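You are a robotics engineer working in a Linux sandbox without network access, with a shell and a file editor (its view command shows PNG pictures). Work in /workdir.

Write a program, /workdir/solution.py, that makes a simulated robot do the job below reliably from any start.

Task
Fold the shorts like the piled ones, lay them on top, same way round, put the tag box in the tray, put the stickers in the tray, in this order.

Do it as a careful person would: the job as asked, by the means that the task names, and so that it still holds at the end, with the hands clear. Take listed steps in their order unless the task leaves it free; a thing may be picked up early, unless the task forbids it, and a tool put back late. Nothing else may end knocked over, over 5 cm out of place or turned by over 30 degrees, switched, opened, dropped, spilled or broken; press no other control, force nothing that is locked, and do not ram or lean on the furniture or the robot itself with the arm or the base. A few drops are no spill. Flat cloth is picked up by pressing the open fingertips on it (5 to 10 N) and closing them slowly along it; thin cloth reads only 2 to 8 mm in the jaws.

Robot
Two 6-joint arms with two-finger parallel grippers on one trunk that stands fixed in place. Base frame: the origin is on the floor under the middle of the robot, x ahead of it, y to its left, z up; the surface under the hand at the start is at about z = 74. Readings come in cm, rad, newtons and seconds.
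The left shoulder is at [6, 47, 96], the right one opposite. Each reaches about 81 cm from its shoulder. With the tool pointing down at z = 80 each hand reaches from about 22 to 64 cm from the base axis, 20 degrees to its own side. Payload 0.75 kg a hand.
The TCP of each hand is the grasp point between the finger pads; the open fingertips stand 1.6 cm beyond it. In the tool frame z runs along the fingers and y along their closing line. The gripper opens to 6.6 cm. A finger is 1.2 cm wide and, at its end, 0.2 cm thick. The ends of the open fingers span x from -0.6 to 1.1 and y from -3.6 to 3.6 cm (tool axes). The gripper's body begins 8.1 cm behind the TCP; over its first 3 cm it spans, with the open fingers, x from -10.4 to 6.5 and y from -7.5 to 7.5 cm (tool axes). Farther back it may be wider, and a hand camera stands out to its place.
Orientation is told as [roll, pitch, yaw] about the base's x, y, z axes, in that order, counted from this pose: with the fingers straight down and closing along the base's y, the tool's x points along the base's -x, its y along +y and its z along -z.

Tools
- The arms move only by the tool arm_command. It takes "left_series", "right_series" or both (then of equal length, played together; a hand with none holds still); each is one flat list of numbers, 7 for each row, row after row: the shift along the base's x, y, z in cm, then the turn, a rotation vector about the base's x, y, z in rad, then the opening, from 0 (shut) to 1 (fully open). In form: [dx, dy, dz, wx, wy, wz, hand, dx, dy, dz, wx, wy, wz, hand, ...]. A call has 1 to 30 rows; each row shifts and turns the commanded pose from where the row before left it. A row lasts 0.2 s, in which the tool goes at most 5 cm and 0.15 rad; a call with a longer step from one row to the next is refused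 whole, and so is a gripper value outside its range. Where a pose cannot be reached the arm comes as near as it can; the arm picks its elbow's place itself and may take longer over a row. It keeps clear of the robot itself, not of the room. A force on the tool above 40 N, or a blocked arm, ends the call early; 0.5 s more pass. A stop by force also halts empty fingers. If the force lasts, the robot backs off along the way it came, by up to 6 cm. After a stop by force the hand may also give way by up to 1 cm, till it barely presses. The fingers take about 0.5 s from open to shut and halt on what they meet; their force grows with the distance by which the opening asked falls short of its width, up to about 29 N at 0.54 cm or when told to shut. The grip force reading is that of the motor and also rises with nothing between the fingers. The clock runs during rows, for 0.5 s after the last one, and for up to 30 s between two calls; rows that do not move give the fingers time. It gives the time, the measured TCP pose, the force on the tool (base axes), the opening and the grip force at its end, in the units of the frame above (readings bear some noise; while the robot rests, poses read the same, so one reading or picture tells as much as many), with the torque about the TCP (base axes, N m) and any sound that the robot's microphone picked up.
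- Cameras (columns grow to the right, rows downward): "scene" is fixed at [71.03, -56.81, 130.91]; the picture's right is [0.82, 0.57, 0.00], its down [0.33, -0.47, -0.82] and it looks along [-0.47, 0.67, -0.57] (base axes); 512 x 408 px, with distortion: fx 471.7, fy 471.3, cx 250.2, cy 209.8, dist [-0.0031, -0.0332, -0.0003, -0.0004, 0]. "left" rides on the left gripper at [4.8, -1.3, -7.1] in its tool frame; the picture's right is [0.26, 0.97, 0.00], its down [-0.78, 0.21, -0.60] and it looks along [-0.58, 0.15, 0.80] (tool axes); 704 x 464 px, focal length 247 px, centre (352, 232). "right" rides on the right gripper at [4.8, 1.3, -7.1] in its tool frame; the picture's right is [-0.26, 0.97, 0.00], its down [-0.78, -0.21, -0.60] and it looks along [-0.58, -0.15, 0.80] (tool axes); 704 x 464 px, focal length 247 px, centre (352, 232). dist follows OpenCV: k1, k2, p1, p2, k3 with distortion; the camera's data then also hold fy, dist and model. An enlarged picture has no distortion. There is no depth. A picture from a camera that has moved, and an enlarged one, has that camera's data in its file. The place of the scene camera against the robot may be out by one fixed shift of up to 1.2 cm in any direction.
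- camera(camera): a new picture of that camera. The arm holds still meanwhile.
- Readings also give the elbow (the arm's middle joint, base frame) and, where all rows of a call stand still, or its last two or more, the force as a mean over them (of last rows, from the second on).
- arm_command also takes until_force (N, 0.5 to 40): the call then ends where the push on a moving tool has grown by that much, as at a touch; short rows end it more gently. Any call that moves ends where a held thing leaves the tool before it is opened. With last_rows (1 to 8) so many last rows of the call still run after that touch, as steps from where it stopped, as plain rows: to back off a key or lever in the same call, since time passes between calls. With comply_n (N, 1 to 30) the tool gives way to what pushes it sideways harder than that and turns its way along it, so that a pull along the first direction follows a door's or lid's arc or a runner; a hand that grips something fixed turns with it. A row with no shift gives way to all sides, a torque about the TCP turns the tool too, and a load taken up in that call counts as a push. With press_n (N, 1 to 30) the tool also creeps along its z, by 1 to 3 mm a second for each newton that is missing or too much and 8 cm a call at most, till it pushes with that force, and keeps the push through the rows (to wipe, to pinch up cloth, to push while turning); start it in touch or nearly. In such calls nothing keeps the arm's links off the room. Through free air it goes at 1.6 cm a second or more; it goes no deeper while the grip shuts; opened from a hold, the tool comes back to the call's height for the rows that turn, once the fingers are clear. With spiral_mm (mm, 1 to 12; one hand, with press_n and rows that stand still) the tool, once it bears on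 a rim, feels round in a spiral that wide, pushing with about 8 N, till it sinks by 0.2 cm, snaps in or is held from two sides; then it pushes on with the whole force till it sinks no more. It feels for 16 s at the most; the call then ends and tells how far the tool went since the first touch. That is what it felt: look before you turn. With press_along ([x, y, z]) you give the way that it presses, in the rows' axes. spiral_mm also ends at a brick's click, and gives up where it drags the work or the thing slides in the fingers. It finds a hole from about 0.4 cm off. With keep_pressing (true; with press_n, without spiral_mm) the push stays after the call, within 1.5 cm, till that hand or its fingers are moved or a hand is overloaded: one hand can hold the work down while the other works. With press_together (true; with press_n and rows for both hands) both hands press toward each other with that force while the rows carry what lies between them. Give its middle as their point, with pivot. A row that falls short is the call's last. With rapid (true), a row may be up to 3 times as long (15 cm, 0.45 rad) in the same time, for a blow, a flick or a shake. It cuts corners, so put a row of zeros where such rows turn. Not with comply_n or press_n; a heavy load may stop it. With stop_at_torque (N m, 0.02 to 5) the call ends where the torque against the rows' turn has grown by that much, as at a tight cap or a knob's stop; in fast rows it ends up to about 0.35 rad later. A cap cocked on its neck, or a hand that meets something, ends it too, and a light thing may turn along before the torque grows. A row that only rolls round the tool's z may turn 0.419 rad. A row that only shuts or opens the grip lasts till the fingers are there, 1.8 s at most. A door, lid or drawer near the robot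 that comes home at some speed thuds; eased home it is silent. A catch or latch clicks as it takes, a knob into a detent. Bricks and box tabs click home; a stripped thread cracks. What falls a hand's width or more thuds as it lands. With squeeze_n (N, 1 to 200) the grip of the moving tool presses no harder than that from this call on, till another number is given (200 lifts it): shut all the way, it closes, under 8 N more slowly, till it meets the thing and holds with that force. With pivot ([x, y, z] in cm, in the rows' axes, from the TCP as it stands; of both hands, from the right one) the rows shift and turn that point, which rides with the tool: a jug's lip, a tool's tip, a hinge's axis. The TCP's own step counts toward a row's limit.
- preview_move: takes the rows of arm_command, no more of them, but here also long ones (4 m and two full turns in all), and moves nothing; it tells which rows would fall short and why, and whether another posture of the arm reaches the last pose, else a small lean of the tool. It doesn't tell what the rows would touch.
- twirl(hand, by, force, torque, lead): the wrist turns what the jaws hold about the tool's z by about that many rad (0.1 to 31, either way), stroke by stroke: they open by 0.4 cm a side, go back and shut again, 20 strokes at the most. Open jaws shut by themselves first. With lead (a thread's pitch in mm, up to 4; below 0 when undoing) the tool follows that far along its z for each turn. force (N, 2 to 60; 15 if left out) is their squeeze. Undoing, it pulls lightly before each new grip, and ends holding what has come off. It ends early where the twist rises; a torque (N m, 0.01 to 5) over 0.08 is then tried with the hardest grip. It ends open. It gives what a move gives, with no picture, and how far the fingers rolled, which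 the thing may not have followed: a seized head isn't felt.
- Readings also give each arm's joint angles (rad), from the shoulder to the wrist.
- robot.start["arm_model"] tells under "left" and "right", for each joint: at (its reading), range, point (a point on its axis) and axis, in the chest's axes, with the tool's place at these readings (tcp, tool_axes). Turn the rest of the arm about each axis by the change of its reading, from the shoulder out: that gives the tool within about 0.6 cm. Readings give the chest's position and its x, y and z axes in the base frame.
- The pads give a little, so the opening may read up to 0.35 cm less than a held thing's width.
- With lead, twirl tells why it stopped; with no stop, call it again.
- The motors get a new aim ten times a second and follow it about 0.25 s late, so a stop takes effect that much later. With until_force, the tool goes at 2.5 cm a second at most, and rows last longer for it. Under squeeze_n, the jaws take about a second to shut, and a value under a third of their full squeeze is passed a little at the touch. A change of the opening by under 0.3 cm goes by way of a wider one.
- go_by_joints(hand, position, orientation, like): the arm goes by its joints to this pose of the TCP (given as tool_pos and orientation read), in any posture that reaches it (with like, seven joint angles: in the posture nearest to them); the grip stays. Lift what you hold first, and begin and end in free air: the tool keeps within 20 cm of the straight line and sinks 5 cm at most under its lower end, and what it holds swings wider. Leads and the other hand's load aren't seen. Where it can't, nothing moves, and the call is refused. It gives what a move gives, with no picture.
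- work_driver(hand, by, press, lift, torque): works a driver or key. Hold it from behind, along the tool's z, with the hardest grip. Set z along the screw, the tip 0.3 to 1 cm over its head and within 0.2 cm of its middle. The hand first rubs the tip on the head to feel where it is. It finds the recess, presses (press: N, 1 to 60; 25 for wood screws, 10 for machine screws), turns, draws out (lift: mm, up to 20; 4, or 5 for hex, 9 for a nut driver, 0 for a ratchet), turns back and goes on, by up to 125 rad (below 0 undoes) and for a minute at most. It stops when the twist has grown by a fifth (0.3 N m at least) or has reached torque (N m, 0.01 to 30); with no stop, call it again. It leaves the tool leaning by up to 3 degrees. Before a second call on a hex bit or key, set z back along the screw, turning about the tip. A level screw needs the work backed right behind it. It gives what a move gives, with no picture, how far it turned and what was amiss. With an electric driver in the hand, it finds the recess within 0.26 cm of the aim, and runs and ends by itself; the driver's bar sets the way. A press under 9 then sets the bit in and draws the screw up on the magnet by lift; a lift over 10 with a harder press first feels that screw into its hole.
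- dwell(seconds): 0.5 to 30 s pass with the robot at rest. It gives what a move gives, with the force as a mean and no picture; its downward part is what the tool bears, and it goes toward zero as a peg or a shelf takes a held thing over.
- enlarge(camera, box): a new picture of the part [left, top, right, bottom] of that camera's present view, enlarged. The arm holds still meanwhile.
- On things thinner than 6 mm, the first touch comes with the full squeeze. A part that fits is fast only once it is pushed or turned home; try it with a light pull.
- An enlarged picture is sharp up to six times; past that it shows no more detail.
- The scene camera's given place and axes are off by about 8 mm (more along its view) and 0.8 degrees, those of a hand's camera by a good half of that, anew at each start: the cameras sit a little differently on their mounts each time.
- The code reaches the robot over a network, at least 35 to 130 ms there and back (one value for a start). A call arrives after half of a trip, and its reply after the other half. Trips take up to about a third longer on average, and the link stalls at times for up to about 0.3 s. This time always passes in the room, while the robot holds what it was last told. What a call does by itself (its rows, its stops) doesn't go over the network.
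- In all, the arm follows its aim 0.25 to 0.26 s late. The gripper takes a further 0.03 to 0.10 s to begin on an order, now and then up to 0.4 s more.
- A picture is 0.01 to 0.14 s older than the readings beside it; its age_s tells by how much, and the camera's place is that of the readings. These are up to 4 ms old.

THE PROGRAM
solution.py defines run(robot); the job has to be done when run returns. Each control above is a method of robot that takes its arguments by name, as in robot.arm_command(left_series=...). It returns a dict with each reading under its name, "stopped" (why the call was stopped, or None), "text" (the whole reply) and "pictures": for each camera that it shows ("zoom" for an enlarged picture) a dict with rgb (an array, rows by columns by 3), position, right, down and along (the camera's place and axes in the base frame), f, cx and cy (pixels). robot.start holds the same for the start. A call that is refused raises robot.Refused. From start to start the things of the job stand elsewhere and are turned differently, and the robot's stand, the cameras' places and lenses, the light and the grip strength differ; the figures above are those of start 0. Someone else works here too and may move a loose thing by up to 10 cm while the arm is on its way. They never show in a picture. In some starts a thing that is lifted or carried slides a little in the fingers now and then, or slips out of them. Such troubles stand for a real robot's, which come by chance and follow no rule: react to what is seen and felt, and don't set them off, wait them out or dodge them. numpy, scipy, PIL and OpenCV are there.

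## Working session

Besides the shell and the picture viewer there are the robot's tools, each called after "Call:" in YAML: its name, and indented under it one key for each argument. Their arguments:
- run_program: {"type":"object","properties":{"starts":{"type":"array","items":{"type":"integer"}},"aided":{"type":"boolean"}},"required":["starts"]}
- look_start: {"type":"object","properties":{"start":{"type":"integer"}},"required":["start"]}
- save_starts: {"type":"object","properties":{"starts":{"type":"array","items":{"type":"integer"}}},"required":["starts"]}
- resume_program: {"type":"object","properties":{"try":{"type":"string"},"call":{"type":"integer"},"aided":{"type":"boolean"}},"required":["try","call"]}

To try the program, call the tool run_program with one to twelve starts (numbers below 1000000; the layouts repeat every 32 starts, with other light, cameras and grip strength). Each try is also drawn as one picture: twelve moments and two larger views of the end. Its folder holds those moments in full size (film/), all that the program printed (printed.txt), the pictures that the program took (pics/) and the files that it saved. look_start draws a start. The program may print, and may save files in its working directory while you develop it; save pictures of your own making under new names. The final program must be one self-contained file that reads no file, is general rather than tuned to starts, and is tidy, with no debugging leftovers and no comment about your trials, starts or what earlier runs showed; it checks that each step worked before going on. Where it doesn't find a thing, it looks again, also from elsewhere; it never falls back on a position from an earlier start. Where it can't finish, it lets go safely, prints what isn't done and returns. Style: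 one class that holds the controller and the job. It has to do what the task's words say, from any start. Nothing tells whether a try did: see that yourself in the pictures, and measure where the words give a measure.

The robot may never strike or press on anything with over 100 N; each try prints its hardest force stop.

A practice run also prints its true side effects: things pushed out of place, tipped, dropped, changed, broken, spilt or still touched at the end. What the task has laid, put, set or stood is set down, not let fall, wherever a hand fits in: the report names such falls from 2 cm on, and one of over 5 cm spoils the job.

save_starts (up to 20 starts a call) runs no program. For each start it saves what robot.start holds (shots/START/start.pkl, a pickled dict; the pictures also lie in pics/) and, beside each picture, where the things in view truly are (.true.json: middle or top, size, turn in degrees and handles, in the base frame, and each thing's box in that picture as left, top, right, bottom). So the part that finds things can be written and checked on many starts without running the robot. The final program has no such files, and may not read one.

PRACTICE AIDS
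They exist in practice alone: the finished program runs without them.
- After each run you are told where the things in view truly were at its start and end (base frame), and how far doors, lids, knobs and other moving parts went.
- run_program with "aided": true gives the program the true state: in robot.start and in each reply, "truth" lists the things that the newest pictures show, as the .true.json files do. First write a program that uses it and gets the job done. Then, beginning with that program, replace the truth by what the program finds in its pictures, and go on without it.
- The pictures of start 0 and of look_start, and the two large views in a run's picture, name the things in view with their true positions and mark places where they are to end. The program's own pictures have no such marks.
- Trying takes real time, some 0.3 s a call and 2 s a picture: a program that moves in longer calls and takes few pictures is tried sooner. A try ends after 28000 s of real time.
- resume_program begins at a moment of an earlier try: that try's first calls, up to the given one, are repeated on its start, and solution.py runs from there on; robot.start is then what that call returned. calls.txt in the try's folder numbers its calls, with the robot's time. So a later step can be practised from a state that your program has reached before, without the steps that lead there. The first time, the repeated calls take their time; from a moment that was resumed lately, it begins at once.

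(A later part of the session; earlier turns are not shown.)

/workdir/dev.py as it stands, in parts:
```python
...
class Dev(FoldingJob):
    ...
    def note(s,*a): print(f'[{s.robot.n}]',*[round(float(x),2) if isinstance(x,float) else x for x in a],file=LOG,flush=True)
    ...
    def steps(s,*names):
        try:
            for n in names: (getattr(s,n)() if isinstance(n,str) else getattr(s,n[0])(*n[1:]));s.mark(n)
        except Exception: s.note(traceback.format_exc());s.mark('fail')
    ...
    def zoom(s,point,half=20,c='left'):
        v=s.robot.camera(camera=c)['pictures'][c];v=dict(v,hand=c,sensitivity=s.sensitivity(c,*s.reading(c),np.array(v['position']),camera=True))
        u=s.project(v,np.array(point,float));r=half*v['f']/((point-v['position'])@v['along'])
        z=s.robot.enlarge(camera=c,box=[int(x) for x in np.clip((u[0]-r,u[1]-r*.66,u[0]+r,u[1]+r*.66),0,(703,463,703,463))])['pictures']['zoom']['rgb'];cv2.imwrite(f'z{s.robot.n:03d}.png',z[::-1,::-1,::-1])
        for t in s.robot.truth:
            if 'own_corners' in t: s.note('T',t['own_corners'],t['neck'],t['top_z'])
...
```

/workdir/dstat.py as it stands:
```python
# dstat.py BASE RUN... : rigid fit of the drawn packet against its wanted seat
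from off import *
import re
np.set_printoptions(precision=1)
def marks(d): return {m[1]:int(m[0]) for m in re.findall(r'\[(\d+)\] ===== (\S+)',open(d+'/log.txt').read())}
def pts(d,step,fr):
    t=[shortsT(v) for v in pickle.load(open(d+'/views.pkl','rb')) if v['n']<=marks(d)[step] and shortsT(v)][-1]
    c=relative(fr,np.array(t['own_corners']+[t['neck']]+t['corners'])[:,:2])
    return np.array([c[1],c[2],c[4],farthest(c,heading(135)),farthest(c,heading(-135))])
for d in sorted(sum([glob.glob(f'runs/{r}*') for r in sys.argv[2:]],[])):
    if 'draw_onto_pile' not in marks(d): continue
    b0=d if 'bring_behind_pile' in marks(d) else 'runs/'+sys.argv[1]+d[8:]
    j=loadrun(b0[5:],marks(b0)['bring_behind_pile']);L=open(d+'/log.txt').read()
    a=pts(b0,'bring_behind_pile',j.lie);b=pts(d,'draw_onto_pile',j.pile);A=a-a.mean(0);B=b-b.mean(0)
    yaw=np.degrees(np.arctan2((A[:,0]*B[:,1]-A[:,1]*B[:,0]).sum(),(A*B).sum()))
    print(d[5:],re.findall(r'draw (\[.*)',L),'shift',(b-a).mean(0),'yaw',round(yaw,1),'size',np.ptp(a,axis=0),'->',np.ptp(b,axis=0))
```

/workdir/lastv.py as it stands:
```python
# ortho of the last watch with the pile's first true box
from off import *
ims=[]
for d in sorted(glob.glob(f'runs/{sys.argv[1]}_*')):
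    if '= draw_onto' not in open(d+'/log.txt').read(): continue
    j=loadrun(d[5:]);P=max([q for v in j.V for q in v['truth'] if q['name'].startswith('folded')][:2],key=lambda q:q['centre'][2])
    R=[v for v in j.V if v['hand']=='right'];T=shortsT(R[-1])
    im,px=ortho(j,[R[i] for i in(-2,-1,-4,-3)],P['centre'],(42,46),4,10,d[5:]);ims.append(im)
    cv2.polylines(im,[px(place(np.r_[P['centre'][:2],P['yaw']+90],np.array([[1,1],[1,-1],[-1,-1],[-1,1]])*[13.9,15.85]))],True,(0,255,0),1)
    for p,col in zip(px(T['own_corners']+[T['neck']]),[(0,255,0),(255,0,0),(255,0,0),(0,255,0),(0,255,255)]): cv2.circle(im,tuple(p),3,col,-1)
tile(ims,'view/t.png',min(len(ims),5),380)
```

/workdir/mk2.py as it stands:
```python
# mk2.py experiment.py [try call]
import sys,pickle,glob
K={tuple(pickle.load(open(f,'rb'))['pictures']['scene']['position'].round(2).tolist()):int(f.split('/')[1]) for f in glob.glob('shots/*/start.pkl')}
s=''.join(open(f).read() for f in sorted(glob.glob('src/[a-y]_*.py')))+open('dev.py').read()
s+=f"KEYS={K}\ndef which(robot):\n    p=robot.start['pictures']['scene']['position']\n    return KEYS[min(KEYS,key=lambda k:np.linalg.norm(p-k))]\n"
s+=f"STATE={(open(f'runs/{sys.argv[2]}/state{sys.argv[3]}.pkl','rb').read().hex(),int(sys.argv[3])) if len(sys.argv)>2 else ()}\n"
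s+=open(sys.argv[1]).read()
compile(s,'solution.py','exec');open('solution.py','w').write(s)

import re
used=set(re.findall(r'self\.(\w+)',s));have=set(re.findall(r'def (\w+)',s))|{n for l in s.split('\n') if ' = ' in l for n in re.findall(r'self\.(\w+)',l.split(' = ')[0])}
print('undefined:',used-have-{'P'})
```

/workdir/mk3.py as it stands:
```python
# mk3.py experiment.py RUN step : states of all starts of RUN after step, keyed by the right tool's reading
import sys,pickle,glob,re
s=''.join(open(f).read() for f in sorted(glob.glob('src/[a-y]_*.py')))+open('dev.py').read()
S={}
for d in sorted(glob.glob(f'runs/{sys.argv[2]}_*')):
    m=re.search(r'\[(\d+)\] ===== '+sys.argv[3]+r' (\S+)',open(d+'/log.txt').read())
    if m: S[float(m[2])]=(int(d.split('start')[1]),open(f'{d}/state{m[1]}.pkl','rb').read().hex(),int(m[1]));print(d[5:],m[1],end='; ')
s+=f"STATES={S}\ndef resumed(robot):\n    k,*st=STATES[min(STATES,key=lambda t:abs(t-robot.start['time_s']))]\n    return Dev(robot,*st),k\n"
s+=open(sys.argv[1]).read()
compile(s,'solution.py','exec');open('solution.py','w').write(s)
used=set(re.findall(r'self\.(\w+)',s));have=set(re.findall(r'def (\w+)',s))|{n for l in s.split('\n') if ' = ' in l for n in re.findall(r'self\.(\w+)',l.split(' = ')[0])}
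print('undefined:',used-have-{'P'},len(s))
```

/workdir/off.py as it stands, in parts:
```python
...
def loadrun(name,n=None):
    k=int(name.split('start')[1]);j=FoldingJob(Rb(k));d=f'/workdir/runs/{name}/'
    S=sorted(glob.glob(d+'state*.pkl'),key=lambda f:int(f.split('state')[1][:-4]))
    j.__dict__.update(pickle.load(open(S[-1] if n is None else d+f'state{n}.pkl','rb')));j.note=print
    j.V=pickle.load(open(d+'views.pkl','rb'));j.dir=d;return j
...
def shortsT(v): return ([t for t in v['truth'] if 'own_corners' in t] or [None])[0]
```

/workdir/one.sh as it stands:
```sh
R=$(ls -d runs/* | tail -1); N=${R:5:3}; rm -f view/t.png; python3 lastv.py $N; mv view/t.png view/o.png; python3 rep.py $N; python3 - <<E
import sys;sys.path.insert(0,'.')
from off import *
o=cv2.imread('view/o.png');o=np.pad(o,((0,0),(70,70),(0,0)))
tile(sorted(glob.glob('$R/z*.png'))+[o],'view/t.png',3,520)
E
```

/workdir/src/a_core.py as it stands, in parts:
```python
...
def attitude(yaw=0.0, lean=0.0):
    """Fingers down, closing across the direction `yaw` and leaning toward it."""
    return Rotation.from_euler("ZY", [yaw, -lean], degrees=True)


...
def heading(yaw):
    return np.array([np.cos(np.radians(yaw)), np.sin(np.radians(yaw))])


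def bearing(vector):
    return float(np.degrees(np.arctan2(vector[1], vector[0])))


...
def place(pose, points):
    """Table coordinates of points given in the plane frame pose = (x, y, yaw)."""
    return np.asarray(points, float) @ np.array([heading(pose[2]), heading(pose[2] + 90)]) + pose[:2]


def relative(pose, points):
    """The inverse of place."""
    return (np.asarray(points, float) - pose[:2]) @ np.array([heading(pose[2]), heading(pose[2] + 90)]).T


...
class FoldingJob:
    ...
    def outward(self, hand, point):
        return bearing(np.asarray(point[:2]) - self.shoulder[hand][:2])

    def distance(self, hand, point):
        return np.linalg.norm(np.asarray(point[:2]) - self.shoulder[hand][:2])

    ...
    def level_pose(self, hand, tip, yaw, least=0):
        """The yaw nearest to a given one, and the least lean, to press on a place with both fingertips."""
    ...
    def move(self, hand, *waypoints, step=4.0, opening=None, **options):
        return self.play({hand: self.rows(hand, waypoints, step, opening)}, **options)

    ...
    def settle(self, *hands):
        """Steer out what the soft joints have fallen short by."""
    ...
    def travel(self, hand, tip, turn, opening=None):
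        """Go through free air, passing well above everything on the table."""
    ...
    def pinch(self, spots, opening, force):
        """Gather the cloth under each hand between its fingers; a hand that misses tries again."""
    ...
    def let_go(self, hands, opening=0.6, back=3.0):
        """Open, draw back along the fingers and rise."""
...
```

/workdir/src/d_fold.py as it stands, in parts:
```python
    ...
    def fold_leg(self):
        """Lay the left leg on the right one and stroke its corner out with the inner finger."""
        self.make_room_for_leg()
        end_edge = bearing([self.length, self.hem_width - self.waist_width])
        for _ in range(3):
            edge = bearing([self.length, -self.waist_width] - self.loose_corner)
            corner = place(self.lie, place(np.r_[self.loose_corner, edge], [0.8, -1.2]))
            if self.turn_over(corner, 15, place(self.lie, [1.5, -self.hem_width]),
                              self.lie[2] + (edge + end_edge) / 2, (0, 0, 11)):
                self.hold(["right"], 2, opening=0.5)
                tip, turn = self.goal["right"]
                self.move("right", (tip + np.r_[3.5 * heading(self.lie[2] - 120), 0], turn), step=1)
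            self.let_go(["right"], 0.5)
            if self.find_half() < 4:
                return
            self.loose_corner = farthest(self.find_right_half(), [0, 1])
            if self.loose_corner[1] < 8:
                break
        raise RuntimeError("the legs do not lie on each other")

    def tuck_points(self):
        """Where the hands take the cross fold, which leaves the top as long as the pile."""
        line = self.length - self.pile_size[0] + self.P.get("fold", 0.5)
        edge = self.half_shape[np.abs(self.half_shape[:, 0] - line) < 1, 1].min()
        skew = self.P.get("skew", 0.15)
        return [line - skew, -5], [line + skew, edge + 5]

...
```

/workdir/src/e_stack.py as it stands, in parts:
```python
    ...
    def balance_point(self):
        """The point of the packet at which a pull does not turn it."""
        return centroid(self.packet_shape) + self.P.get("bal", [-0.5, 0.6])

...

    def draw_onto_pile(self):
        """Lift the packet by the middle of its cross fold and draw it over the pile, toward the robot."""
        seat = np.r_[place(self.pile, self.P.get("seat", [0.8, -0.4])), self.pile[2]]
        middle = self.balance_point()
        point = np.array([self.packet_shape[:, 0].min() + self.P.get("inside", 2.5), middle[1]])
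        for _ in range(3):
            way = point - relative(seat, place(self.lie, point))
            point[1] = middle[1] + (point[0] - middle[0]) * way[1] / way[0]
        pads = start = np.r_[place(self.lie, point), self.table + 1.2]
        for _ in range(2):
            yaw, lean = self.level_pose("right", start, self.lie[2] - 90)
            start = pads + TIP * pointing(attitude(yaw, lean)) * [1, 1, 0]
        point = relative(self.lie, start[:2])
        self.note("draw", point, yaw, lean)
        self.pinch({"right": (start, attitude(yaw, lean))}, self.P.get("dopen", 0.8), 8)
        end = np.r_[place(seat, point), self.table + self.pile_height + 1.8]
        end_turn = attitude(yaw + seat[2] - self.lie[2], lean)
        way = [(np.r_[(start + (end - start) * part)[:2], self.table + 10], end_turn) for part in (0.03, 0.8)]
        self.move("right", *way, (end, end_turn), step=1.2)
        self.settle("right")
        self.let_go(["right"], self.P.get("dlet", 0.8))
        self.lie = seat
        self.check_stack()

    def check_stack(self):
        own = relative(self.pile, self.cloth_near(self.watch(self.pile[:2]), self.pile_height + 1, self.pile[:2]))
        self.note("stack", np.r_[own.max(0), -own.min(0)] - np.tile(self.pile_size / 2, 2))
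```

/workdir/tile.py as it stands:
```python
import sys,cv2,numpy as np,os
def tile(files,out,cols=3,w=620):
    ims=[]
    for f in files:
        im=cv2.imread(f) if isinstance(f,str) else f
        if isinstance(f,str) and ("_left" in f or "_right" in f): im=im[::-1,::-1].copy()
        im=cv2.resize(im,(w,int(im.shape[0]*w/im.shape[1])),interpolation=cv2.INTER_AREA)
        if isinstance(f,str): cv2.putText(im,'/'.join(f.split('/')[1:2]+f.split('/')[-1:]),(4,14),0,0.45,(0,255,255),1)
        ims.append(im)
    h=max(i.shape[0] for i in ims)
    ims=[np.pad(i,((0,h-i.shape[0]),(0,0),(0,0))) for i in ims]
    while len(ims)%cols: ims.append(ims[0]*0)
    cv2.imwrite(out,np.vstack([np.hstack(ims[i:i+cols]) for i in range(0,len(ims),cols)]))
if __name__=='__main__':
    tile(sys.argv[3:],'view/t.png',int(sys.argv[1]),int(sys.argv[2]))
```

View /workdir/view/a.png

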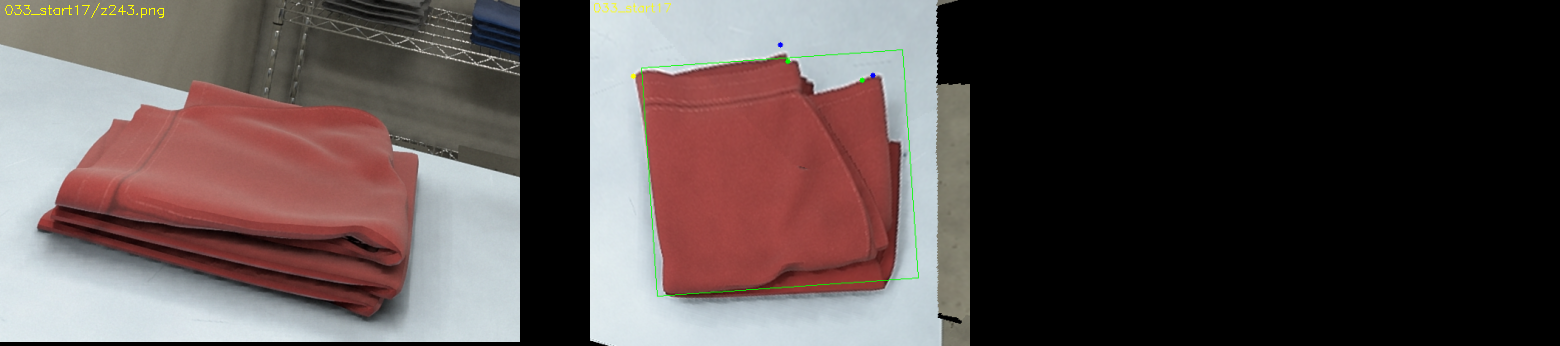

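View /workdir/view/t.png

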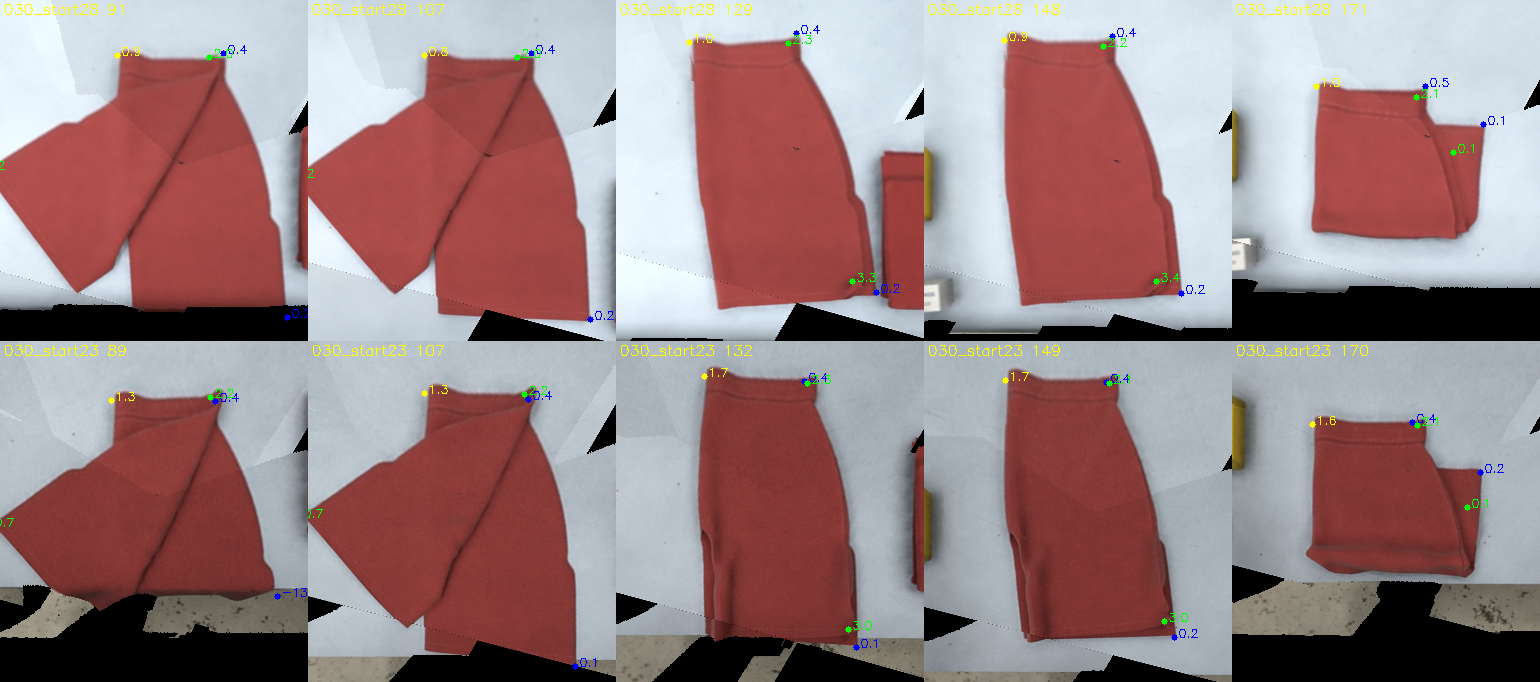

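```bash
cd /workdir && python3 - <<'E'
p='/workdir/src/e_stack.py';s=open(p).read()
old=s[s.index('    def draw_onto_pile'):s.index('    def check_stack')]
s=s.replace(old,'''    def draw_onto_pile(self):
        """Lift the packet by the middle of its cross fold and draw it over the pile, toward the robot."""
        seat = np.r_[place(self.pile, self.P.get("seat", [0.5, -0.4])), self.pile[2]]
        middle = self.balance_point()
        fold = self.packet_shape[np.abs(self.packet_shape[:, 1] - middle[1]) < 2, 0].min()
        point = np.array([fold + self.P.get("inside", 1.8), middle[1]])
        for _ in range(3):
            way = point - relative(seat, place(self.lie, point))
            point[1] = middle[1] + (point[0] - middle[0]) * way[1] / way[0]
        start = np.r_[place(self.lie, point), self.table + 1.2]
        yaw, lean = self.level_pose("right", start, self.lie[2] - 90)
        self.note("draw", point, yaw, lean)
        self.pinch({"right": (start, attitude(yaw, lean))}, self.P.get("dopen", 0.9), 8)
        end = np.r_[place(seat, point), self.table + self.pile_height + 1.8]
        end_turn = attitude(seat[2] - 90, lean * self.P.get("keep", 1))
        way = [(np.r_[(start + (end - start) * part)[:2], self.table + 10], end_turn) for part in (0.03, 0.8)]
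        if self.P.get("zoom"):
            E = np.r_[self.pile[:2] + [12, 0], 77]
            self.zoom(start, 12)
            for w in (way[0], (way[0][0] * .6 + way[1][0] * .4, end_turn), way[1]):
                self.move("right", w, step=1.2); self.zoom(E, 30)
            way = []
        self.move("right", *way, (end, end_turn), step=1.2)
        self.settle("right")
        self.let_go(["right"], self.P.get("dlet", 0.8))
        self.lie = seat
        self.check_stack()

''')
open(p,'w').write(s)
E
cat > x4.py <<'E'
def run(robot):
    j,k=resumed(robot);j.P=dict(zoom=1)
    j.travel('left',np.array([26,-19,104.]),attitude(-66,60),0)
    j.steps('draw_onto_pile','show')
E
python3 mk3.py x4.py 030 bring_behind_pile >/dev/null
```

```text
(no output)
```

Call:
resume_program:
  try: "030_start17"
  call: 217
  aided: true

```text
start 17: the program ran to its end; ended at 379 s after 41 calls; force stops 0; side effects: none; picture: runs/034_start17/film.png
truly, at the start (base frame, cm): red shorts middle [48.8, -33.0, 74.3], its own corners (two of the hem, then the upper outer ends) [[25.0, -1.3, 74.6], [25.0, -64.7, 74.6], [73.0, -52.8, 74.7], [72.9, -13.5, 75.1]], the middle of its top edge [73.0, -33.0, 74.2], 100% lying open; tag box middle [32.5, 17.0, 75.4], turned -133.0 degrees; order tray top [48.0, 11.0, 74.4], turned -90.0 degrees; stickers middle [35.4, 4.8, 75.3], turned 6.0 degrees; tray middle [48.0, 11.0, 76.0], turned -90.0 degrees
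truly, at the end (base frame, cm): red shorts middle [44.7, -82.4, 78.2], its own corners (two of the hem, then the upper outer ends) [[52.5, -96.6, 77.3], [53.5, -98.4, 78.4], [60.3, -88.7, 77.5], [58.4, -88.8, 79.0]], the middle of its top edge [60.0, -69.9, 78.8], 30% lying open; tag box middle [32.5, 17.0, 75.4], turned -133.0 degrees; order tray top [48.0, 11.0, 74.4], turned -90.0 degrees; stickers middle [35.4, 4.8, 75.3], turned 6.0 degrees
```

```bash
cd /workdir && python3 dstat.py 030 034; bash one.sh; grep " \. r tip" runs/034*/log.txt | cut -c1-110 | head -14
```

```text
034_start17 ['[-12.1   1.9] -67.08 40'] shift [-1.1 -1.7] yaw -3.8 size [28.1 30.6] -> [27.7 29.7]
start17 {zoom:1} 
    hem [4.1 -13.4] [4.9 -15.3] waist [12.4 -6.1] [10.5 -6. ] neck [13.4 12.7] fold [-12.6 15. ] [-15.1 -11.7] OUT far/left/near/right [-0.5 -0.8 1.2 -0.6] h 3.9 0.3
[219]   . r tip [ 65.1 -81.   76.1] goal [ 65.  -81.2  77.2] F [-11.9, 4.3, 5.9] w 5.88  
[220]   . r tip [ 65.1 -80.9  76. ] goal [ 65.  -81.2  77.2] F [-2.3, 1.5, 2.0] w 5.88  
[221]   . r tip [ 65.  -80.9  76.1] goal [ 65.  -81.2  77.2] F [18.4, -6.7, -5.3] w 5.88  
[222]   . r tip [ 64.7 -81.3  76.5] goal [ 65.  -81.2  77.2] F [13.8, -6.4, -6.4] w 5.9  
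[223]   . r tip [ 65.2 -81.6  76.1] goal [ 65.  -81.2  76.1] F [-8.7, 4.8, 7.8] w 5.88 8 
[224]   . r tip [ 65.3 -81.6  75.9] goal [ 65.  -81.2  75.9] F [-10.1, 3.8, 10.5] w 5.88 8 
[225]   . r tip [ 65.3 -81.6  75.8] goal [ 65.  -81.2  75.8] F [-9.0, 3.8, 10.4] w 5.87 8 
[226]   . r tip [ 65.4 -81.7  75.7] goal [ 65.  -81.2  75.7] F [-5.3, 2.9, 10.4] w 5.88 8 
[227]   . r tip [ 65.8 -81.7  75.6] goal [ 65.  -81.2  75.6] F [7.1, -1.1, 10.1] w 0.77 8 
[228]   . r tip [ 65.9 -81.7  75.6] goal [ 65.  -81.2  75.6] F [8.5, -1.0, 10.1] w 0.77  
[231]   . r tip [ 63.9 -81.5  81. ] goal [ 64.1 -81.2  84. ] F [3.7, -1.7, -2.2] w 0.7  
[234]   . r tip [ 55.  -81.5  80.9] goal [ 54.9 -81.5  84. ] F [13.4, -4.4, -4.8] w 0.7  
[237]   . r tip [ 41.4 -82.1  81.7] goal [ 41.1 -82.   84. ] F [9.3, -3.8, -6.0] w 0.7  
[240]   . r tip [ 37.6 -82.3  78.7] goal [ 35.1 -82.3  79.1] F [11.1, -1.4, 4.4] w 0.71  
```

View /workdir/view/t.png

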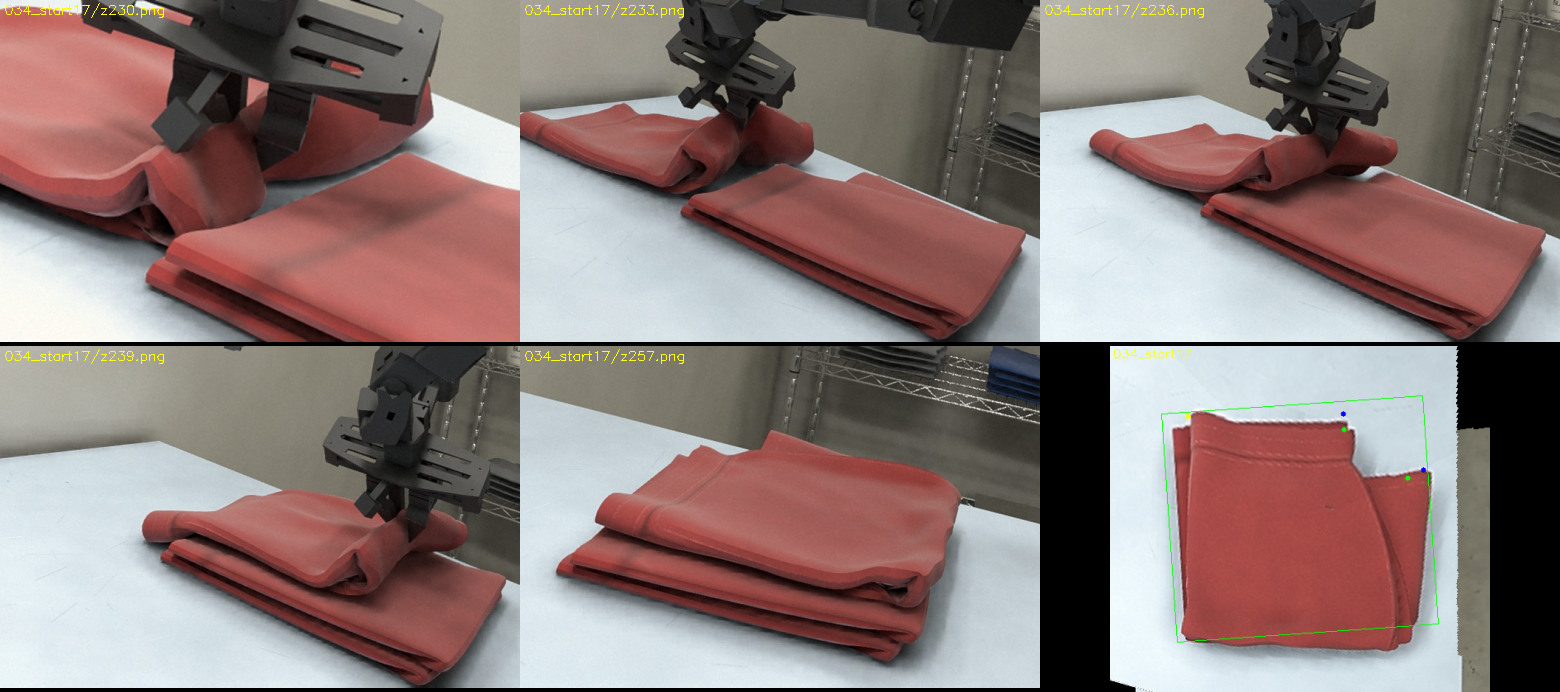

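```bash
cd /workdir && cat > astat.py <<'E'
from off import *
import re
np.set_printoptions(precision=1)
for d in sorted(sum([glob.glob(f'runs/{r}*') for r in sys.argv[1:]],[])):
    L=open(d+'/log.txt').read();M={m[1]:int(m[0]) for m in re.findall(r'\[(\d+)\] ===== (\S+)',L)}
    if 'fold_leg' not in M: continue
    j=loadrun(d[5:],M['fold_leg']);T=lambda n:[shortsT(v) for v in j.V if v['n']<=n and shortsT(v)][-1]
    R=[(int(m[0]),np.array(m[1].split(),float),np.array(m[2].split(),float),float(m[3])) for m in re.findall(r'\[(\d+)\]   \. r tip \[(.*?)\] goal \[(.*?)\].* w (\S+)',L) if M['fold_waist']<int(m[0])<=M['fold_leg']]
    G=[r for r in R if 0.05<r[3]<1.5];C0=np.array(T(G[0][0])['own_corners']);t=T(M['fold_leg']);C=np.array(t['own_corners'])
    c=relative(np.r_[0,0,bearing(C[2]-C[1])-13.9],C[:,:2]);after=[r for r in R if r[0]>G[-1][0]]
    print(d[5:],'r',round(j.distance('right',G[0][2])),'out',round(j.outward('right',G[0][2])),'tip-A',G[1][1]-C0[0],'w',G[1][3],G[-1][3],'end-hem',G[-1][1]-C0[1],'wiped',after[1][1]-C0[1],'drag',(C[1]-C0[1])[:2],'| A',np.r_[c[0]-c[1],C[0,2]-74],'top',round(t['top_z']-74,1))
E
python3 astat.py 027 030
```

```text
027_start11 r 65 out 47 tip-A [ 0.  -2.2  0.6] w 0.29 0.25 end-hem [1.6 0.5 1.6] wiped [ 0.  -3.   1.4] drag [ 0.8 -4.7] | A [-0.2  0.9  2.2] top 2.7
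027_start15 r 53 out 35 tip-A [-0.6 -1.8  0.2] w 0.41 0.33 end-hem [0.9 0.4 1.6] wiped [ 0.7  0.4 10.8] drag [ 0.4 -1.8] | A [0.9 2.  1.7] top 2.6
027_start17 r 56 out 38 tip-A [-0.6 -2.2  0. ] w 0.87 0.82 end-hem [1.1 0.1 1.7] wiped [ 0.5  0.4 10.8] drag [ 0.1 -1.4] | A [1.5 1.2 2.1] top 2.6
027_start19 r 70 out 39 tip-A [-0.6 -2.   1. ] w 0.33 0.21 end-hem [1.3 0.1 1.6] wiped [ 1.2  0.1 11.4] drag [-0.4 -3.3] | A [3.3 4.4 1.4] top 2.4
027_start20 r 64 out 47 tip-A [-0.5 -2.   0.7] w 0.22 0.2 end-hem [1.1 0.  1.6] wiped [-0.6 -3.4  1.2] drag [ 0.8 -4. ] | A [0.6 1.1 2.1] top 2.7
027_start23 r 69 out 47 tip-A [ 0.5 -1.9  0.8] w 0.92 0.2 end-hem [1.7 0.  1.6] wiped [ 1.8 -0.1 11.3] drag [ 0.  -1.1] | A [0.9 2.8 2.6] top 3.5
027_start24 r 57 out 39 tip-A [ 0.4 -1.   0.6] w 0.3 0.3 end-hem [2.9 0.9 1.4] wiped [ 0.8 -2.5  1.6] drag [ 0.5 -3.5] | A [-0.   0.7  2.6] top 2.6
027_start25 r 62 out 42 tip-A [-0.5 -2.1  0.4] w 0.21 0.18 end-hem [1.  0.4 1.4] wiped [ 0.9  0.2 10.9] drag [ 0.3 -2. ] | A [1.5 2.1 2.8] top 2.8
027_start26 r 55 out 35 tip-A [-0.5 -2.   0.3] w 1.01 0.32 end-hem [1.4 0.5 1.7] wiped [ 1.2  0.3 10.9] drag [ 0.2 -1.7] | A [1.5 1.8 2.5] top 2.7
027_start27 r 64 out 44 tip-A [-0.4 -1.5  0.4] w 0.24 0.21 end-hem [1.8 0.7 1.7] wiped [ 1.6  0.4 11. ] drag [ 0.2 -0.9] | A [1.7 1.8 3. ] top 3.0
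027_start29 r 61 out 42 tip-A [-0.1 -1.8  0.4] w 0.21 0.18 end-hem [1.6 0.5 1.6] wiped [ 1.   0.5 10.8] drag [ 0.  -2.2] | A [1.8 2.5 2.8] top 2.8
027_start31 r 60 out 44 tip-A [-0.8 -1.2  0.3] w 0.25 0.21 end-hem [1.7 1.1 1.6] wiped [ 1.2  1.2 10.8] drag [ 0.1 -1.4] | A [1.6 1.3 2.6] top 2.6
030_start0 r 67 out 48 tip-A [ 0.1 -1.8  0.9] w 0.38 0.18 end-hem [2.2 0.4 1.6] wiped [ 0.7 -2.5  1.4] drag [ 0.7 -2.8] | A [1.  0.6 1.9] top 2.5
030_start1 r 63 out 45 tip-A [-0.4 -1.7  0.7] w 0.28 0.25 end-hem [1.9 0.2 1.5] wiped [ 0.4 -2.9  1.4] drag [ 0. -4.] | A [1.3 0.4 2.1] top 2.4
030_start14 r 57 out 37 tip-A [ 0.1 -2.3  0.3] w 0.81 0.81 end-hem [2.1 0.2 1.4] wiped [ 0.4 -3.   1.4] drag [-0.8 -1.6] | A [1.  0.3 2.5] top 2.7
030_start16 r 58 out 42 tip-A [ 0.1 -2.   0.3] w 0.37 0.33 end-hem [1.5 0.5 1.4] wiped [-0.6 -2.5  1.4] drag [-0.3 -1.2] | A [1.2 0.4 1.9] top 2.4
030_start17 r 59 out 41 tip-A [-1.  -2.6  0.1] w 0.2 0.19 end-hem [1.2 0.  1.7] wiped [-0.8 -3.   1.5] drag [ 0. -4.] | A [0.4 1.7 2.4] top 2.7
030_start21 r 69 out 51 tip-A [-0.4 -1.2  0.8] w 0.2 0.2 end-hem [1.6 0.5 1.5] wiped [ 0.  -2.3  1.5] drag [ 0.3 -1.5] | A [1.6 0.6 1.7] top 2.6
030_start23 r 71 out 49 tip-A [ 0.6 -1.6  0.6] w 1.12 0.17 end-hem [ 2.8 -0.5  1.7] wiped [ 1.3 -3.4  1.9] drag [-0.5 -1.2] | A [3.1 1.7 3. ] top 4.1
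030_start25 r 63 out 45 tip-A [-0.6 -1.9  0.4] w 0.21 0.18 end-hem [1.5 0.3 1.6] wiped [-0.3 -2.7  1.4] drag [ 0.5 -3.2] | A [1.6 1.1 2.1] top 2.4
030_start26 r 57 out 37 tip-A [-0.2 -2.2  0.4] w 0.88 0.84 end-hem [1.4 0.3 1.6] wiped [-0.2 -2.9  1.6] drag [-0.4 -1.1] | A [1.2 0.3 2.2] top 2.9
030_start28 r 69 out 49 tip-A [-0.3 -2.3  1.2] w 0.22 0.19 end-hem [1.1 0.  1.8] wiped [-0.5 -2.9  1.5] drag [-0.5 -4. ] | A [2.2 4.2 3.3] top 3.3
```

```bash
cd /workdir && python3 - <<'E'
p='/workdir/src/e_stack.py';s=open(p).read()
old=s[s.index('        end_turn = attitude(seat[2] - 90'):s.index('        self.let_go(["right"], self.P.get("dlet"')]
s=s.replace(old,'''        turn = attitude(seat[2] - 90 + self.P.get("twist", 0.1) * lean, lean)
        lifted, across = (np.r_[(start + (end - start) * part)[:2], self.table + 10] for part in (0.03, 0.8))
        for way in ([lifted], [across, end]):
            self.move("right", *((tip, turn) for tip in way), step=1.2)
            self.settle("right")
''')
s=s.replace('"seat", [0.5, -0.4]','"seat", [1.0, -0.4]')
open(p,'w').write(s)
p='/workdir/src/d_fold.py';s=open(p).read()
s=s.replace('[1.5, -self.hem_width]','[1.2, -self.hem_width - 1.2]').replace('3.5 * heading(self.lie[2] - 120)','2.8 * heading(self.lie[2] - 120)')
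s=s.replace('"fold", 0.5','"fold", 0.2').replace('"skew", 0.15','"skew", 0.0')
open(p,'w').write(s)
E
cat > x3.py <<'E'
def run(robot):
    j=Dev(robot);j.P={}
    j.steps('survey','fold_waist','fold_leg','tuck_legs','bring_behind_pile','draw_onto_pile','show')
E
python3 mk2.py x3.py
```

```text
undefined: set()
```

Call:
run_program:
  starts: [0,1,14,16,19,2,23,25,26,28]
  aided: true

```text
start 0: the program ran to its end; ended at 416 s after 262 calls; force stops 0; side effects: none; picture: runs/035_start0/film.png
truly, at the start (base frame, cm): red shorts middle [48.8, -23.0, 74.3], its own corners (two of the hem, then the upper outer ends) [[25.0, 8.7, 74.6], [25.0, -54.7, 74.6], [73.0, -42.8, 74.7], [72.9, -3.5, 75.1]], the middle of its top edge [73.0, -23.0, 74.2], 100% lying open; tag box middle [33.8, 28.2, 75.4], turned 61.0 degrees; order tray top [48.0, 21.0, 74.4], turned -90.0 degrees; stickers middle [29.5, 12.9, 75.3], turned 176.0 degrees; tray middle [48.0, 21.0, 76.0], turned -90.0 degrees
truly, at the end (base frame, cm): red shorts middle [40.1, -70.7, 78.1], its own corners (two of the hem, then the upper outer ends) [[46.5, -88.0, 77.3], [47.7, -88.8, 77.4], [53.3, -78.6, 77.5], [53.1, -77.2, 79.0]], the middle of its top edge [55.5, -59.1, 77.8], 30% lying open; tag box middle [33.8, 28.2, 75.4], turned 61.0 degrees; order tray top [48.0, 21.0, 74.4], turned -90.0 degrees; stickers middle [29.5, 12.9, 75.3], turned 176.0 degrees; tray middle [48.0, 21.0, 76.0], turned -90.0 degrees

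start 1: the program ran to its end; ended at 408 s after 259 calls; force stops 0; side effects: none; picture: runs/035_start1/film.png
truly, at the start (base frame, cm): red shorts middle [53.8, -28.0, 74.3], its own corners (two of the hem, then the upper outer ends) [[30.0, 3.7, 74.6], [30.0, -59.7, 74.6], [78.0, -47.8, 74.7], [77.9, -8.5, 75.1]], the middle of its top edge [78.0, -28.0, 74.2], 100% lying open; tag box middle [31.6, 14.6, 75.4], turned 27.0 degrees; order tray top [53.0, 16.0, 74.4], turned -90.0 degrees; stickers middle [40.9, 11.5, 75.3], turned 91.0 degrees; tray middle [53.0, 16.0, 76.0], turned -90.0 degrees
truly, at the end (base frame, cm): red shorts middle [51.2, -77.4, 78.2], its own corners (two of the hem, then the upper outer ends) [[58.4, -93.2, 76.8], [60.7, -93.5, 77.3], [65.1, -84.7, 76.9], [64.6, -84.3, 78.8]], the middle of its top edge [66.2, -65.7, 78.3], 29% lying open; tag box middle [31.6, 14.6, 75.4], turned 27.0 degrees; order tray top [53.0, 16.0, 74.4], turned -90.0 degrees; stickers middle [40.9, 11.5, 75.3], turned 91.0 degrees

start 14: the program ran to its end; ended at 370 s after 250 calls; force stops 0; side effects: none; picture: runs/035_start14/film.png
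truly, at the start (base frame, cm): red shorts middle [48.8, -38.0, 74.3], its own corners (two of the hem, then the upper outer ends) [[25.0, -6.3, 74.6], [25.0, -69.7, 74.6], [73.0, -57.8, 74.7], [72.9, -18.5, 75.1]], the middle of its top edge [73.0, -38.0, 74.2], 100% lying open; tag box middle [33.0, 21.7, 75.4], turned 142.0 degrees; order tray top [48.0, 6.0, 74.4], turned -90.0 degrees; stickers middle [34.6, -0.9, 75.3], turned 122.0 degrees; tray middle [48.0, 6.0, 76.0], turned -90.0 degrees
truly, at the end (base frame, cm): red shorts middle [41.1, -85.9, 78.1], its own corners (two of the hem, then the upper outer ends) [[48.9, -101.0, 77.4], [51.4, -101.7, 77.7], [57.2, -89.4, 77.7], [55.4, -90.1, 79.7]], the middle of its top edge [54.5, -71.1, 79.1], 30% lying open; tag box middle [33.0, 21.7, 75.4], turned 142.0 degrees; order tray top [48.0, 6.0, 74.4], turned -90.0 degrees; stickers middle [34.6, -0.9, 75.3], turned 122.0 degrees

start 16: the program ran to its end; ended at 370 s after 241 calls; force stops 0; side effects: none; picture: runs/035_start16/film.png
truly, at the start (base frame, cm): red shorts middle [43.8, -33.0, 74.3], its own corners (two of the hem, then the upper outer ends) [[20.0, -1.3, 74.6], [20.0, -64.7, 74.6], [68.0, -52.8, 74.7], [67.9, -13.5, 75.1]], the middle of its top edge [68.0, -33.0, 74.2], 100% lying open; tag box middle [38.2, 24.6, 75.4], turned -177.0 degrees; order tray top [43.0, 11.0, 74.4], turned -90.0 degrees; stickers middle [23.7, 16.9, 75.3], turned 84.0 degrees; tray middle [43.0, 11.0, 76.0], turned -90.0 degrees
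truly, at the end (base frame, cm): red shorts middle [34.0, -80.4, 78.1], its own corners (two of the hem, then the upper outer ends) [[39.2, -98.2, 77.0], [40.3, -97.4, 78.1], [48.0, -87.5, 77.6], [45.8, -89.2, 78.3]], the middle of its top edge [50.1, -70.4, 79.6], 30% lying open; tag box middle [38.2, 24.6, 75.4], turned -177.0 degrees; order tray top [43.0, 11.0, 74.4], turned -90.0 degrees; stickers middle [23.7, 16.9, 75.3], turned 84.0 degrees

start 19: the program ran to its end; ended at 398 s after 278 calls; force stops 0; side effects: none; picture: runs/035_start19/film.png
truly, at the start (base frame, cm): red shorts middle [53.8, -28.0, 74.3], its own corners (two of the hem, then the upper outer ends) [[30.0, 3.7, 74.6], [30.0, -59.7, 74.6], [78.0, -47.8, 74.7], [77.9, -8.5, 75.1]], the middle of its top edge [78.0, -28.0, 74.2], 100% lying open; tag box middle [41.7, 30.0, 75.4], turned 110.0 degrees; order tray top [53.0, 16.0, 74.4], turned -90.0 degrees; stickers middle [39.2, 14.9, 75.3], turned -32.0 degrees; tray middle [53.0, 16.0, 76.0], turned -90.0 degrees
truly, at the end (base frame, cm): red shorts middle [43.4, -76.5, 78.3], its own corners (two of the hem, then the upper outer ends) [[49.6, -90.4, 77.3], [52.9, -92.3, 77.4], [60.6, -80.9, 77.4], [57.5, -81.2, 79.0]], the middle of its top edge [57.9, -62.3, 79.3], 31% lying open; tag box middle [41.7, 30.0, 75.4], turned 110.0 degrees; order tray top [53.0, 16.0, 74.4], turned -90.0 degrees; stickers middle [39.2, 14.9, 75.3], turned -32.0 degrees

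start 2: the program ran to its end; ended at 414 s after 266 calls; force stops 0; side effects: none; picture: runs/035_start2/film.png
truly, at the start (base frame, cm): red shorts middle [53.8, -18.0, 74.3], its own corners (two of the hem, then the upper outer ends) [[30.0, 13.7, 74.6], [30.0, -49.7, 74.6], [78.0, -37.8, 74.7], [77.9, 1.5, 75.1]], the middle of its top edge [78.0, -18.0, 74.2], 100% lying open; tag box middle [37.5, 40.2, 75.4], turned -27.0 degrees; order tray top [53.0, 26.0, 74.4], turned -90.0 degrees; stickers middle [34.8, 24.2, 75.3], turned 170.0 degrees; tray middle [53.0, 26.0, 76.0], turned -90.0 degrees
truly, at the end (base frame, cm): red shorts middle [41.5, -65.2, 78.2], its own corners (two of the hem, then the upper outer ends) [[47.6, -82.6, 77.4], [49.3, -81.6, 78.2], [56.8, -70.9, 77.7], [54.5, -72.5, 78.3]], the middle of its top edge [57.0, -53.5, 79.6], 30% lying open; tag box middle [37.5, 40.2, 75.4], turned -27.0 degrees; order tray top [53.0, 26.0, 74.4], turned -90.0 degrees; stickers middle [34.8, 24.2, 75.3], turned 170.0 degrees; tray middle [53.0, 26.0, 76.0], turned -90.0 degrees; folded red shorts middle [43.9, -67.0, 76.4], turned -90.0 degrees

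start 23: the program ran to its end; ended at 377 s after 253 calls; force stops 0; side effects: none; picture: runs/035_start23/film.png
truly, at the start (base frame, cm): red shorts middle [53.8, -18.0, 74.3], its own corners (two of the hem, then the upper outer ends) [[30.0, 13.7, 74.6], [30.0, -49.7, 74.6], [78.0, -37.8, 74.7], [77.9, 1.5, 75.1]], the middle of its top edge [78.0, -18.0, 74.2], 100% lying open; tag box middle [37.6, 37.5, 75.4], turned -171.0 degrees; order tray top [53.0, 26.0, 74.4], turned -90.0 degrees; stickers middle [35.3, 24.2, 75.3], turned 133.0 degrees; tray middle [53.0, 26.0, 76.0], turned -90.0 degrees
truly, at the end (base frame, cm): red shorts middle [46.0, -66.4, 78.2], its own corners (two of the hem, then the upper outer ends) [[54.0, -82.1, 77.8], [54.8, -81.5, 79.1], [60.7, -71.3, 77.5], [58.7, -74.2, 78.8]], the middle of its top edge [60.5, -56.0, 79.4], 29% lying open; tag box middle [37.6, 37.5, 75.4], turned -171.0 degrees; order tray top [53.0, 26.0, 74.4], turned -90.0 degrees; stickers middle [35.3, 24.2, 75.3], turned 133.0 degrees; tray middle [53.0, 26.0, 76.0], turned -90.0 degrees

start 25: the program ran to its end; ended at 389 s after 256 calls; force stops 0; side effects: none; picture: runs/035_start25/film.png
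truly, at the start (base frame, cm): red shorts middle [53.8, -28.0, 74.3], its own corners (two of the hem, then the upper outer ends) [[30.0, 3.7, 74.6], [30.0, -59.7, 74.6], [78.0, -47.8, 74.7], [77.9, -8.5, 75.1]], the middle of its top edge [78.0, -28.0, 74.2], 100% lying open; tag box middle [38.6, 24.1, 75.4], turned 49.0 degrees; order tray top [53.0, 16.0, 74.4], turned -90.0 degrees; stickers middle [38.6, 11.6, 75.3], turned -79.0 degrees; tray middle [53.0, 16.0, 76.0], turned -90.0 degrees
truly, at the end (base frame, cm): red shorts middle [49.2, -75.9, 78.1], its own corners (two of the hem, then the upper outer ends) [[56.3, -91.5, 78.0], [58.2, -91.9, 77.6], [63.4, -83.3, 77.4], [62.6, -82.8, 79.1]], the middle of its top edge [64.2, -64.0, 78.5], 29% lying open; tag box middle [38.6, 24.1, 75.4], turned 49.0 degrees; order tray top [53.0, 16.0, 74.4], turned -90.0 degrees; stickers middle [38.6, 11.6, 75.3], turned -79.0 degrees

start 26: the program ran to its end; ended at 379 s after 248 calls; force stops 0; side effects: none; picture: runs/035_start26/film.png
truly, at the start (base frame, cm): red shorts middle [48.8, -38.0, 74.3], its own corners (two of the hem, then the upper outer ends) [[25.0, -6.3, 74.6], [25.0, -69.7, 74.6], [73.0, -57.8, 74.7], [72.9, -18.5, 75.1]], the middle of its top edge [73.0, -38.0, 74.2], 100% lying open; tag box middle [34.4, 12.5, 75.4], turned 113.0 degrees; order tray top [48.0, 6.0, 74.4], turned -90.0 degrees; stickers middle [32.5, 2.0, 75.3], turned 33.0 degrees; tray middle [48.0, 6.0, 76.0], turned -90.0 degrees
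truly, at the end (base frame, cm): red shorts middle [42.2, -86.9, 78.2], its own corners (two of the hem, then the upper outer ends) [[48.2, -102.9, 77.3], [49.2, -103.1, 78.3], [57.5, -93.6, 77.7], [55.4, -95.1, 78.8]], the middle of its top edge [58.1, -76.5, 79.6], 29% lying open; tag box middle [34.4, 12.5, 75.4], turned 113.0 degrees; order tray top [48.0, 6.0, 74.4], turned -90.0 degrees; stickers middle [32.5, 2.0, 75.3], turned 33.0 degrees

start 28: the program ran to its end; ended at 383 s after 259 calls; force stops 0; side effects: none; picture: runs/035_start28/film.png
truly, at the start (base frame, cm): red shorts middle [43.8, -18.0, 74.3], its own corners (two of the hem, then the upper outer ends) [[20.0, 13.7, 74.6], [20.0, -49.7, 74.6], [68.0, -37.8, 74.7], [67.9, 1.5, 75.0]], the middle of its top edge [68.0, -18.0, 74.2], 100% lying open; tag box middle [23.8, 18.0, 75.4], turned -86.0 degrees; order tray top [43.0, 26.0, 74.4], turned -90.0 degrees; stickers middle [27.6, 40.4, 75.3], turned 147.0 degrees; tray middle [43.0, 26.0, 76.0], turned -90.0 degrees
truly, at the end (base frame, cm): red shorts middle [35.7, -64.8, 78.2], its own corners (two of the hem, then the upper outer ends) [[42.6, -80.1, 78.0], [44.6, -82.2, 77.5], [50.3, -71.5, 77.7], [48.1, -70.8, 79.0]], the middle of its top edge [51.0, -52.6, 79.0], 31% lying open; tag box middle [23.8, 18.0, 75.4], turned -86.0 degrees; order tray top [43.0, 26.0, 74.4], turned -90.0 degrees; stickers middle [27.6, 40.4, 75.3], turned 147.0 degrees; tray middle [43.0, 26.0, 76.0], turned -90.0 degrees; folded red shorts middle [37.5, -66.6, 76.4], turned -90.0 degrees; folded red shorts middle [36.8, -67.8, 74.8], turned -93.0 degrees
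```

```bash
cd /workdir; python3 rep.py 035 | sed 's/hem .*OUT/OUT/' | cut -c1-140; python3 dstat.py 035 035; python3 lastv.py 035
```

```text
start0 {} A [1.8 1. 2.3] B [-0.7 1.3 2.1] top 2.5 pk [27.3 30.8] 
    OUT far/left/near/right [-2.1 -0.8 0.7 -0.4] h 3.8 0.3
start1 {} A [1.5 0. 2.2] B [-0.3 1.5 2.1] top 2.5 pk [27.1 30. ] 
    OUT far/left/near/right [0.2 -1. 0.2 -1.1] h 4.1 0.29
start14 {} A [1.4 1.1 1.8] B [-1.1 0.1 3. ] top 3.0 pk [28.3 31.5] 
    OUT far/left/near/right [0.3 -1.1 0. -0.5] h 3.5 0.3
    ! [146] STOP stopped in row 3 (right hand): the held thing left the tool; the commanded pose is now the measured one stopped in row 3 (r
start16 {} A [1.5 -0.5 1.8] B [-1. -1.4 1.5] top 2.5 pk [27.5 30.5] 
    OUT far/left/near/right [-0.5 -1.4 0.7 -0.5] h 3.6 0.3
start19 {} A [4. 1.9 2.1] B [-0.1 1.3 2. ] top 3.2 pk [30.3 30.6] 
    OUT far/left/near/right [1.8 -0.7 -1.4 -1.3] h 3.9 0.31
start2 {} A [1.6 0.9 2.4] B [-0.7 -0.6 1.6] top 2.5 pk [27.9 31.9] 
    OUT far/left/near/right [-0.7 -1.1 1.5 -0.3] h 5.0 0.3
    ! [241] STOP stopped in row 2 (right hand): the held thing left the tool; the commanded pose is now the measured one stopped in row 2 (r
start23 {} A [1.8 0.7 2.6] B [-1.3 -2.4 1.7] top 2.5 pk [27.6 30.5] 
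    OUT far/left/near/right [-0.9 -1.7 0.1 -2.1] h 3.8 0.29
start25 {} A [0.8 0.3 1.9] B [-0.8 0.8 2.2] top 2.5 pk [27.1 30.3] 
    OUT far/left/near/right [0. -0.8 -0.5 -0.8] h 3.6 0.29
start26 {} A [1.6 0.8 1.6] B [-1.1 -0.9 2.3] top 2.4 pk [28.4 29.7] 
    OUT far/left/near/right [-0.2 -1.6 0.8 -1.3] h 4.1 0.29
start28 {} A [1.7 3.9 2.5] B [-2. 1.3 1.9] top 2.7 pk [27.9 31.5] 
    OUT far/left/near/right [-0.5 -1.1 -0.9 -0.2] h 4.0 0.31
    ! [158] STOP stopped in row 3 (right hand): the held thing left the tool; the commanded pose is now the measured one stopped in row 3 (r
035_start0 ['[-12.    1.8] -94.12 13'] shift [-1.2 -0.4] yaw 0.4 size [26.8 30.8] -> [26.1 30.4]
035_start1 ['[-11.7   1.6] -50.57 43'] shift [ 0.4 -0.4] yaw -5.1 size [26.3 30. ] -> [27.9 29.3]
035_start14 ['[-12.    1.7] -77.83 43'] shift [-0.2 -0. ] yaw -1.7 size [28.  31.9] -> [27.8 30. ]
035_start16 ['[-11.7   1.9] -95.5 0'] shift [-0.6 -0.7] yaw -1.3 size [27.5 29.5] -> [27.3 28.5]
035_start19 ['[-14.7   2.1] -83.38 22'] shift [ 1.4 -0.7] yaw 5.2 size [28.5 31.2] -> [28.7 29.9]
035_start2 ['[-11.7   1.8] -89.26 0'] shift [-1.1 -0.5] yaw -2.5 size [28.4 31.8] -> [28.1 29.1]
035_start23 ['[-11.6   1.9] -76.19 28'] shift [-0.7 -0.5] yaw -1.2 size [27.7 28.6] -> [27.2 27. ]
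035_start25 ['[-11.8   2. ] -63.1 43'] shift [ 0.3 -1.2] yaw -3.0 size [26.8 29.6] -> [26.8 29.6]
035_start26 ['[-12.4   1.9] -67.98 42'] shift [-0.5 -0.9] yaw -4.6 size [28.5 29.4] -> [28.2 28.4]
035_start28 ['[-12.    1.6] -90.27 0'] shift [-0.6 -0.7] yaw -0.9 size [27.2 32.3] -> [26.4 29.9]
```

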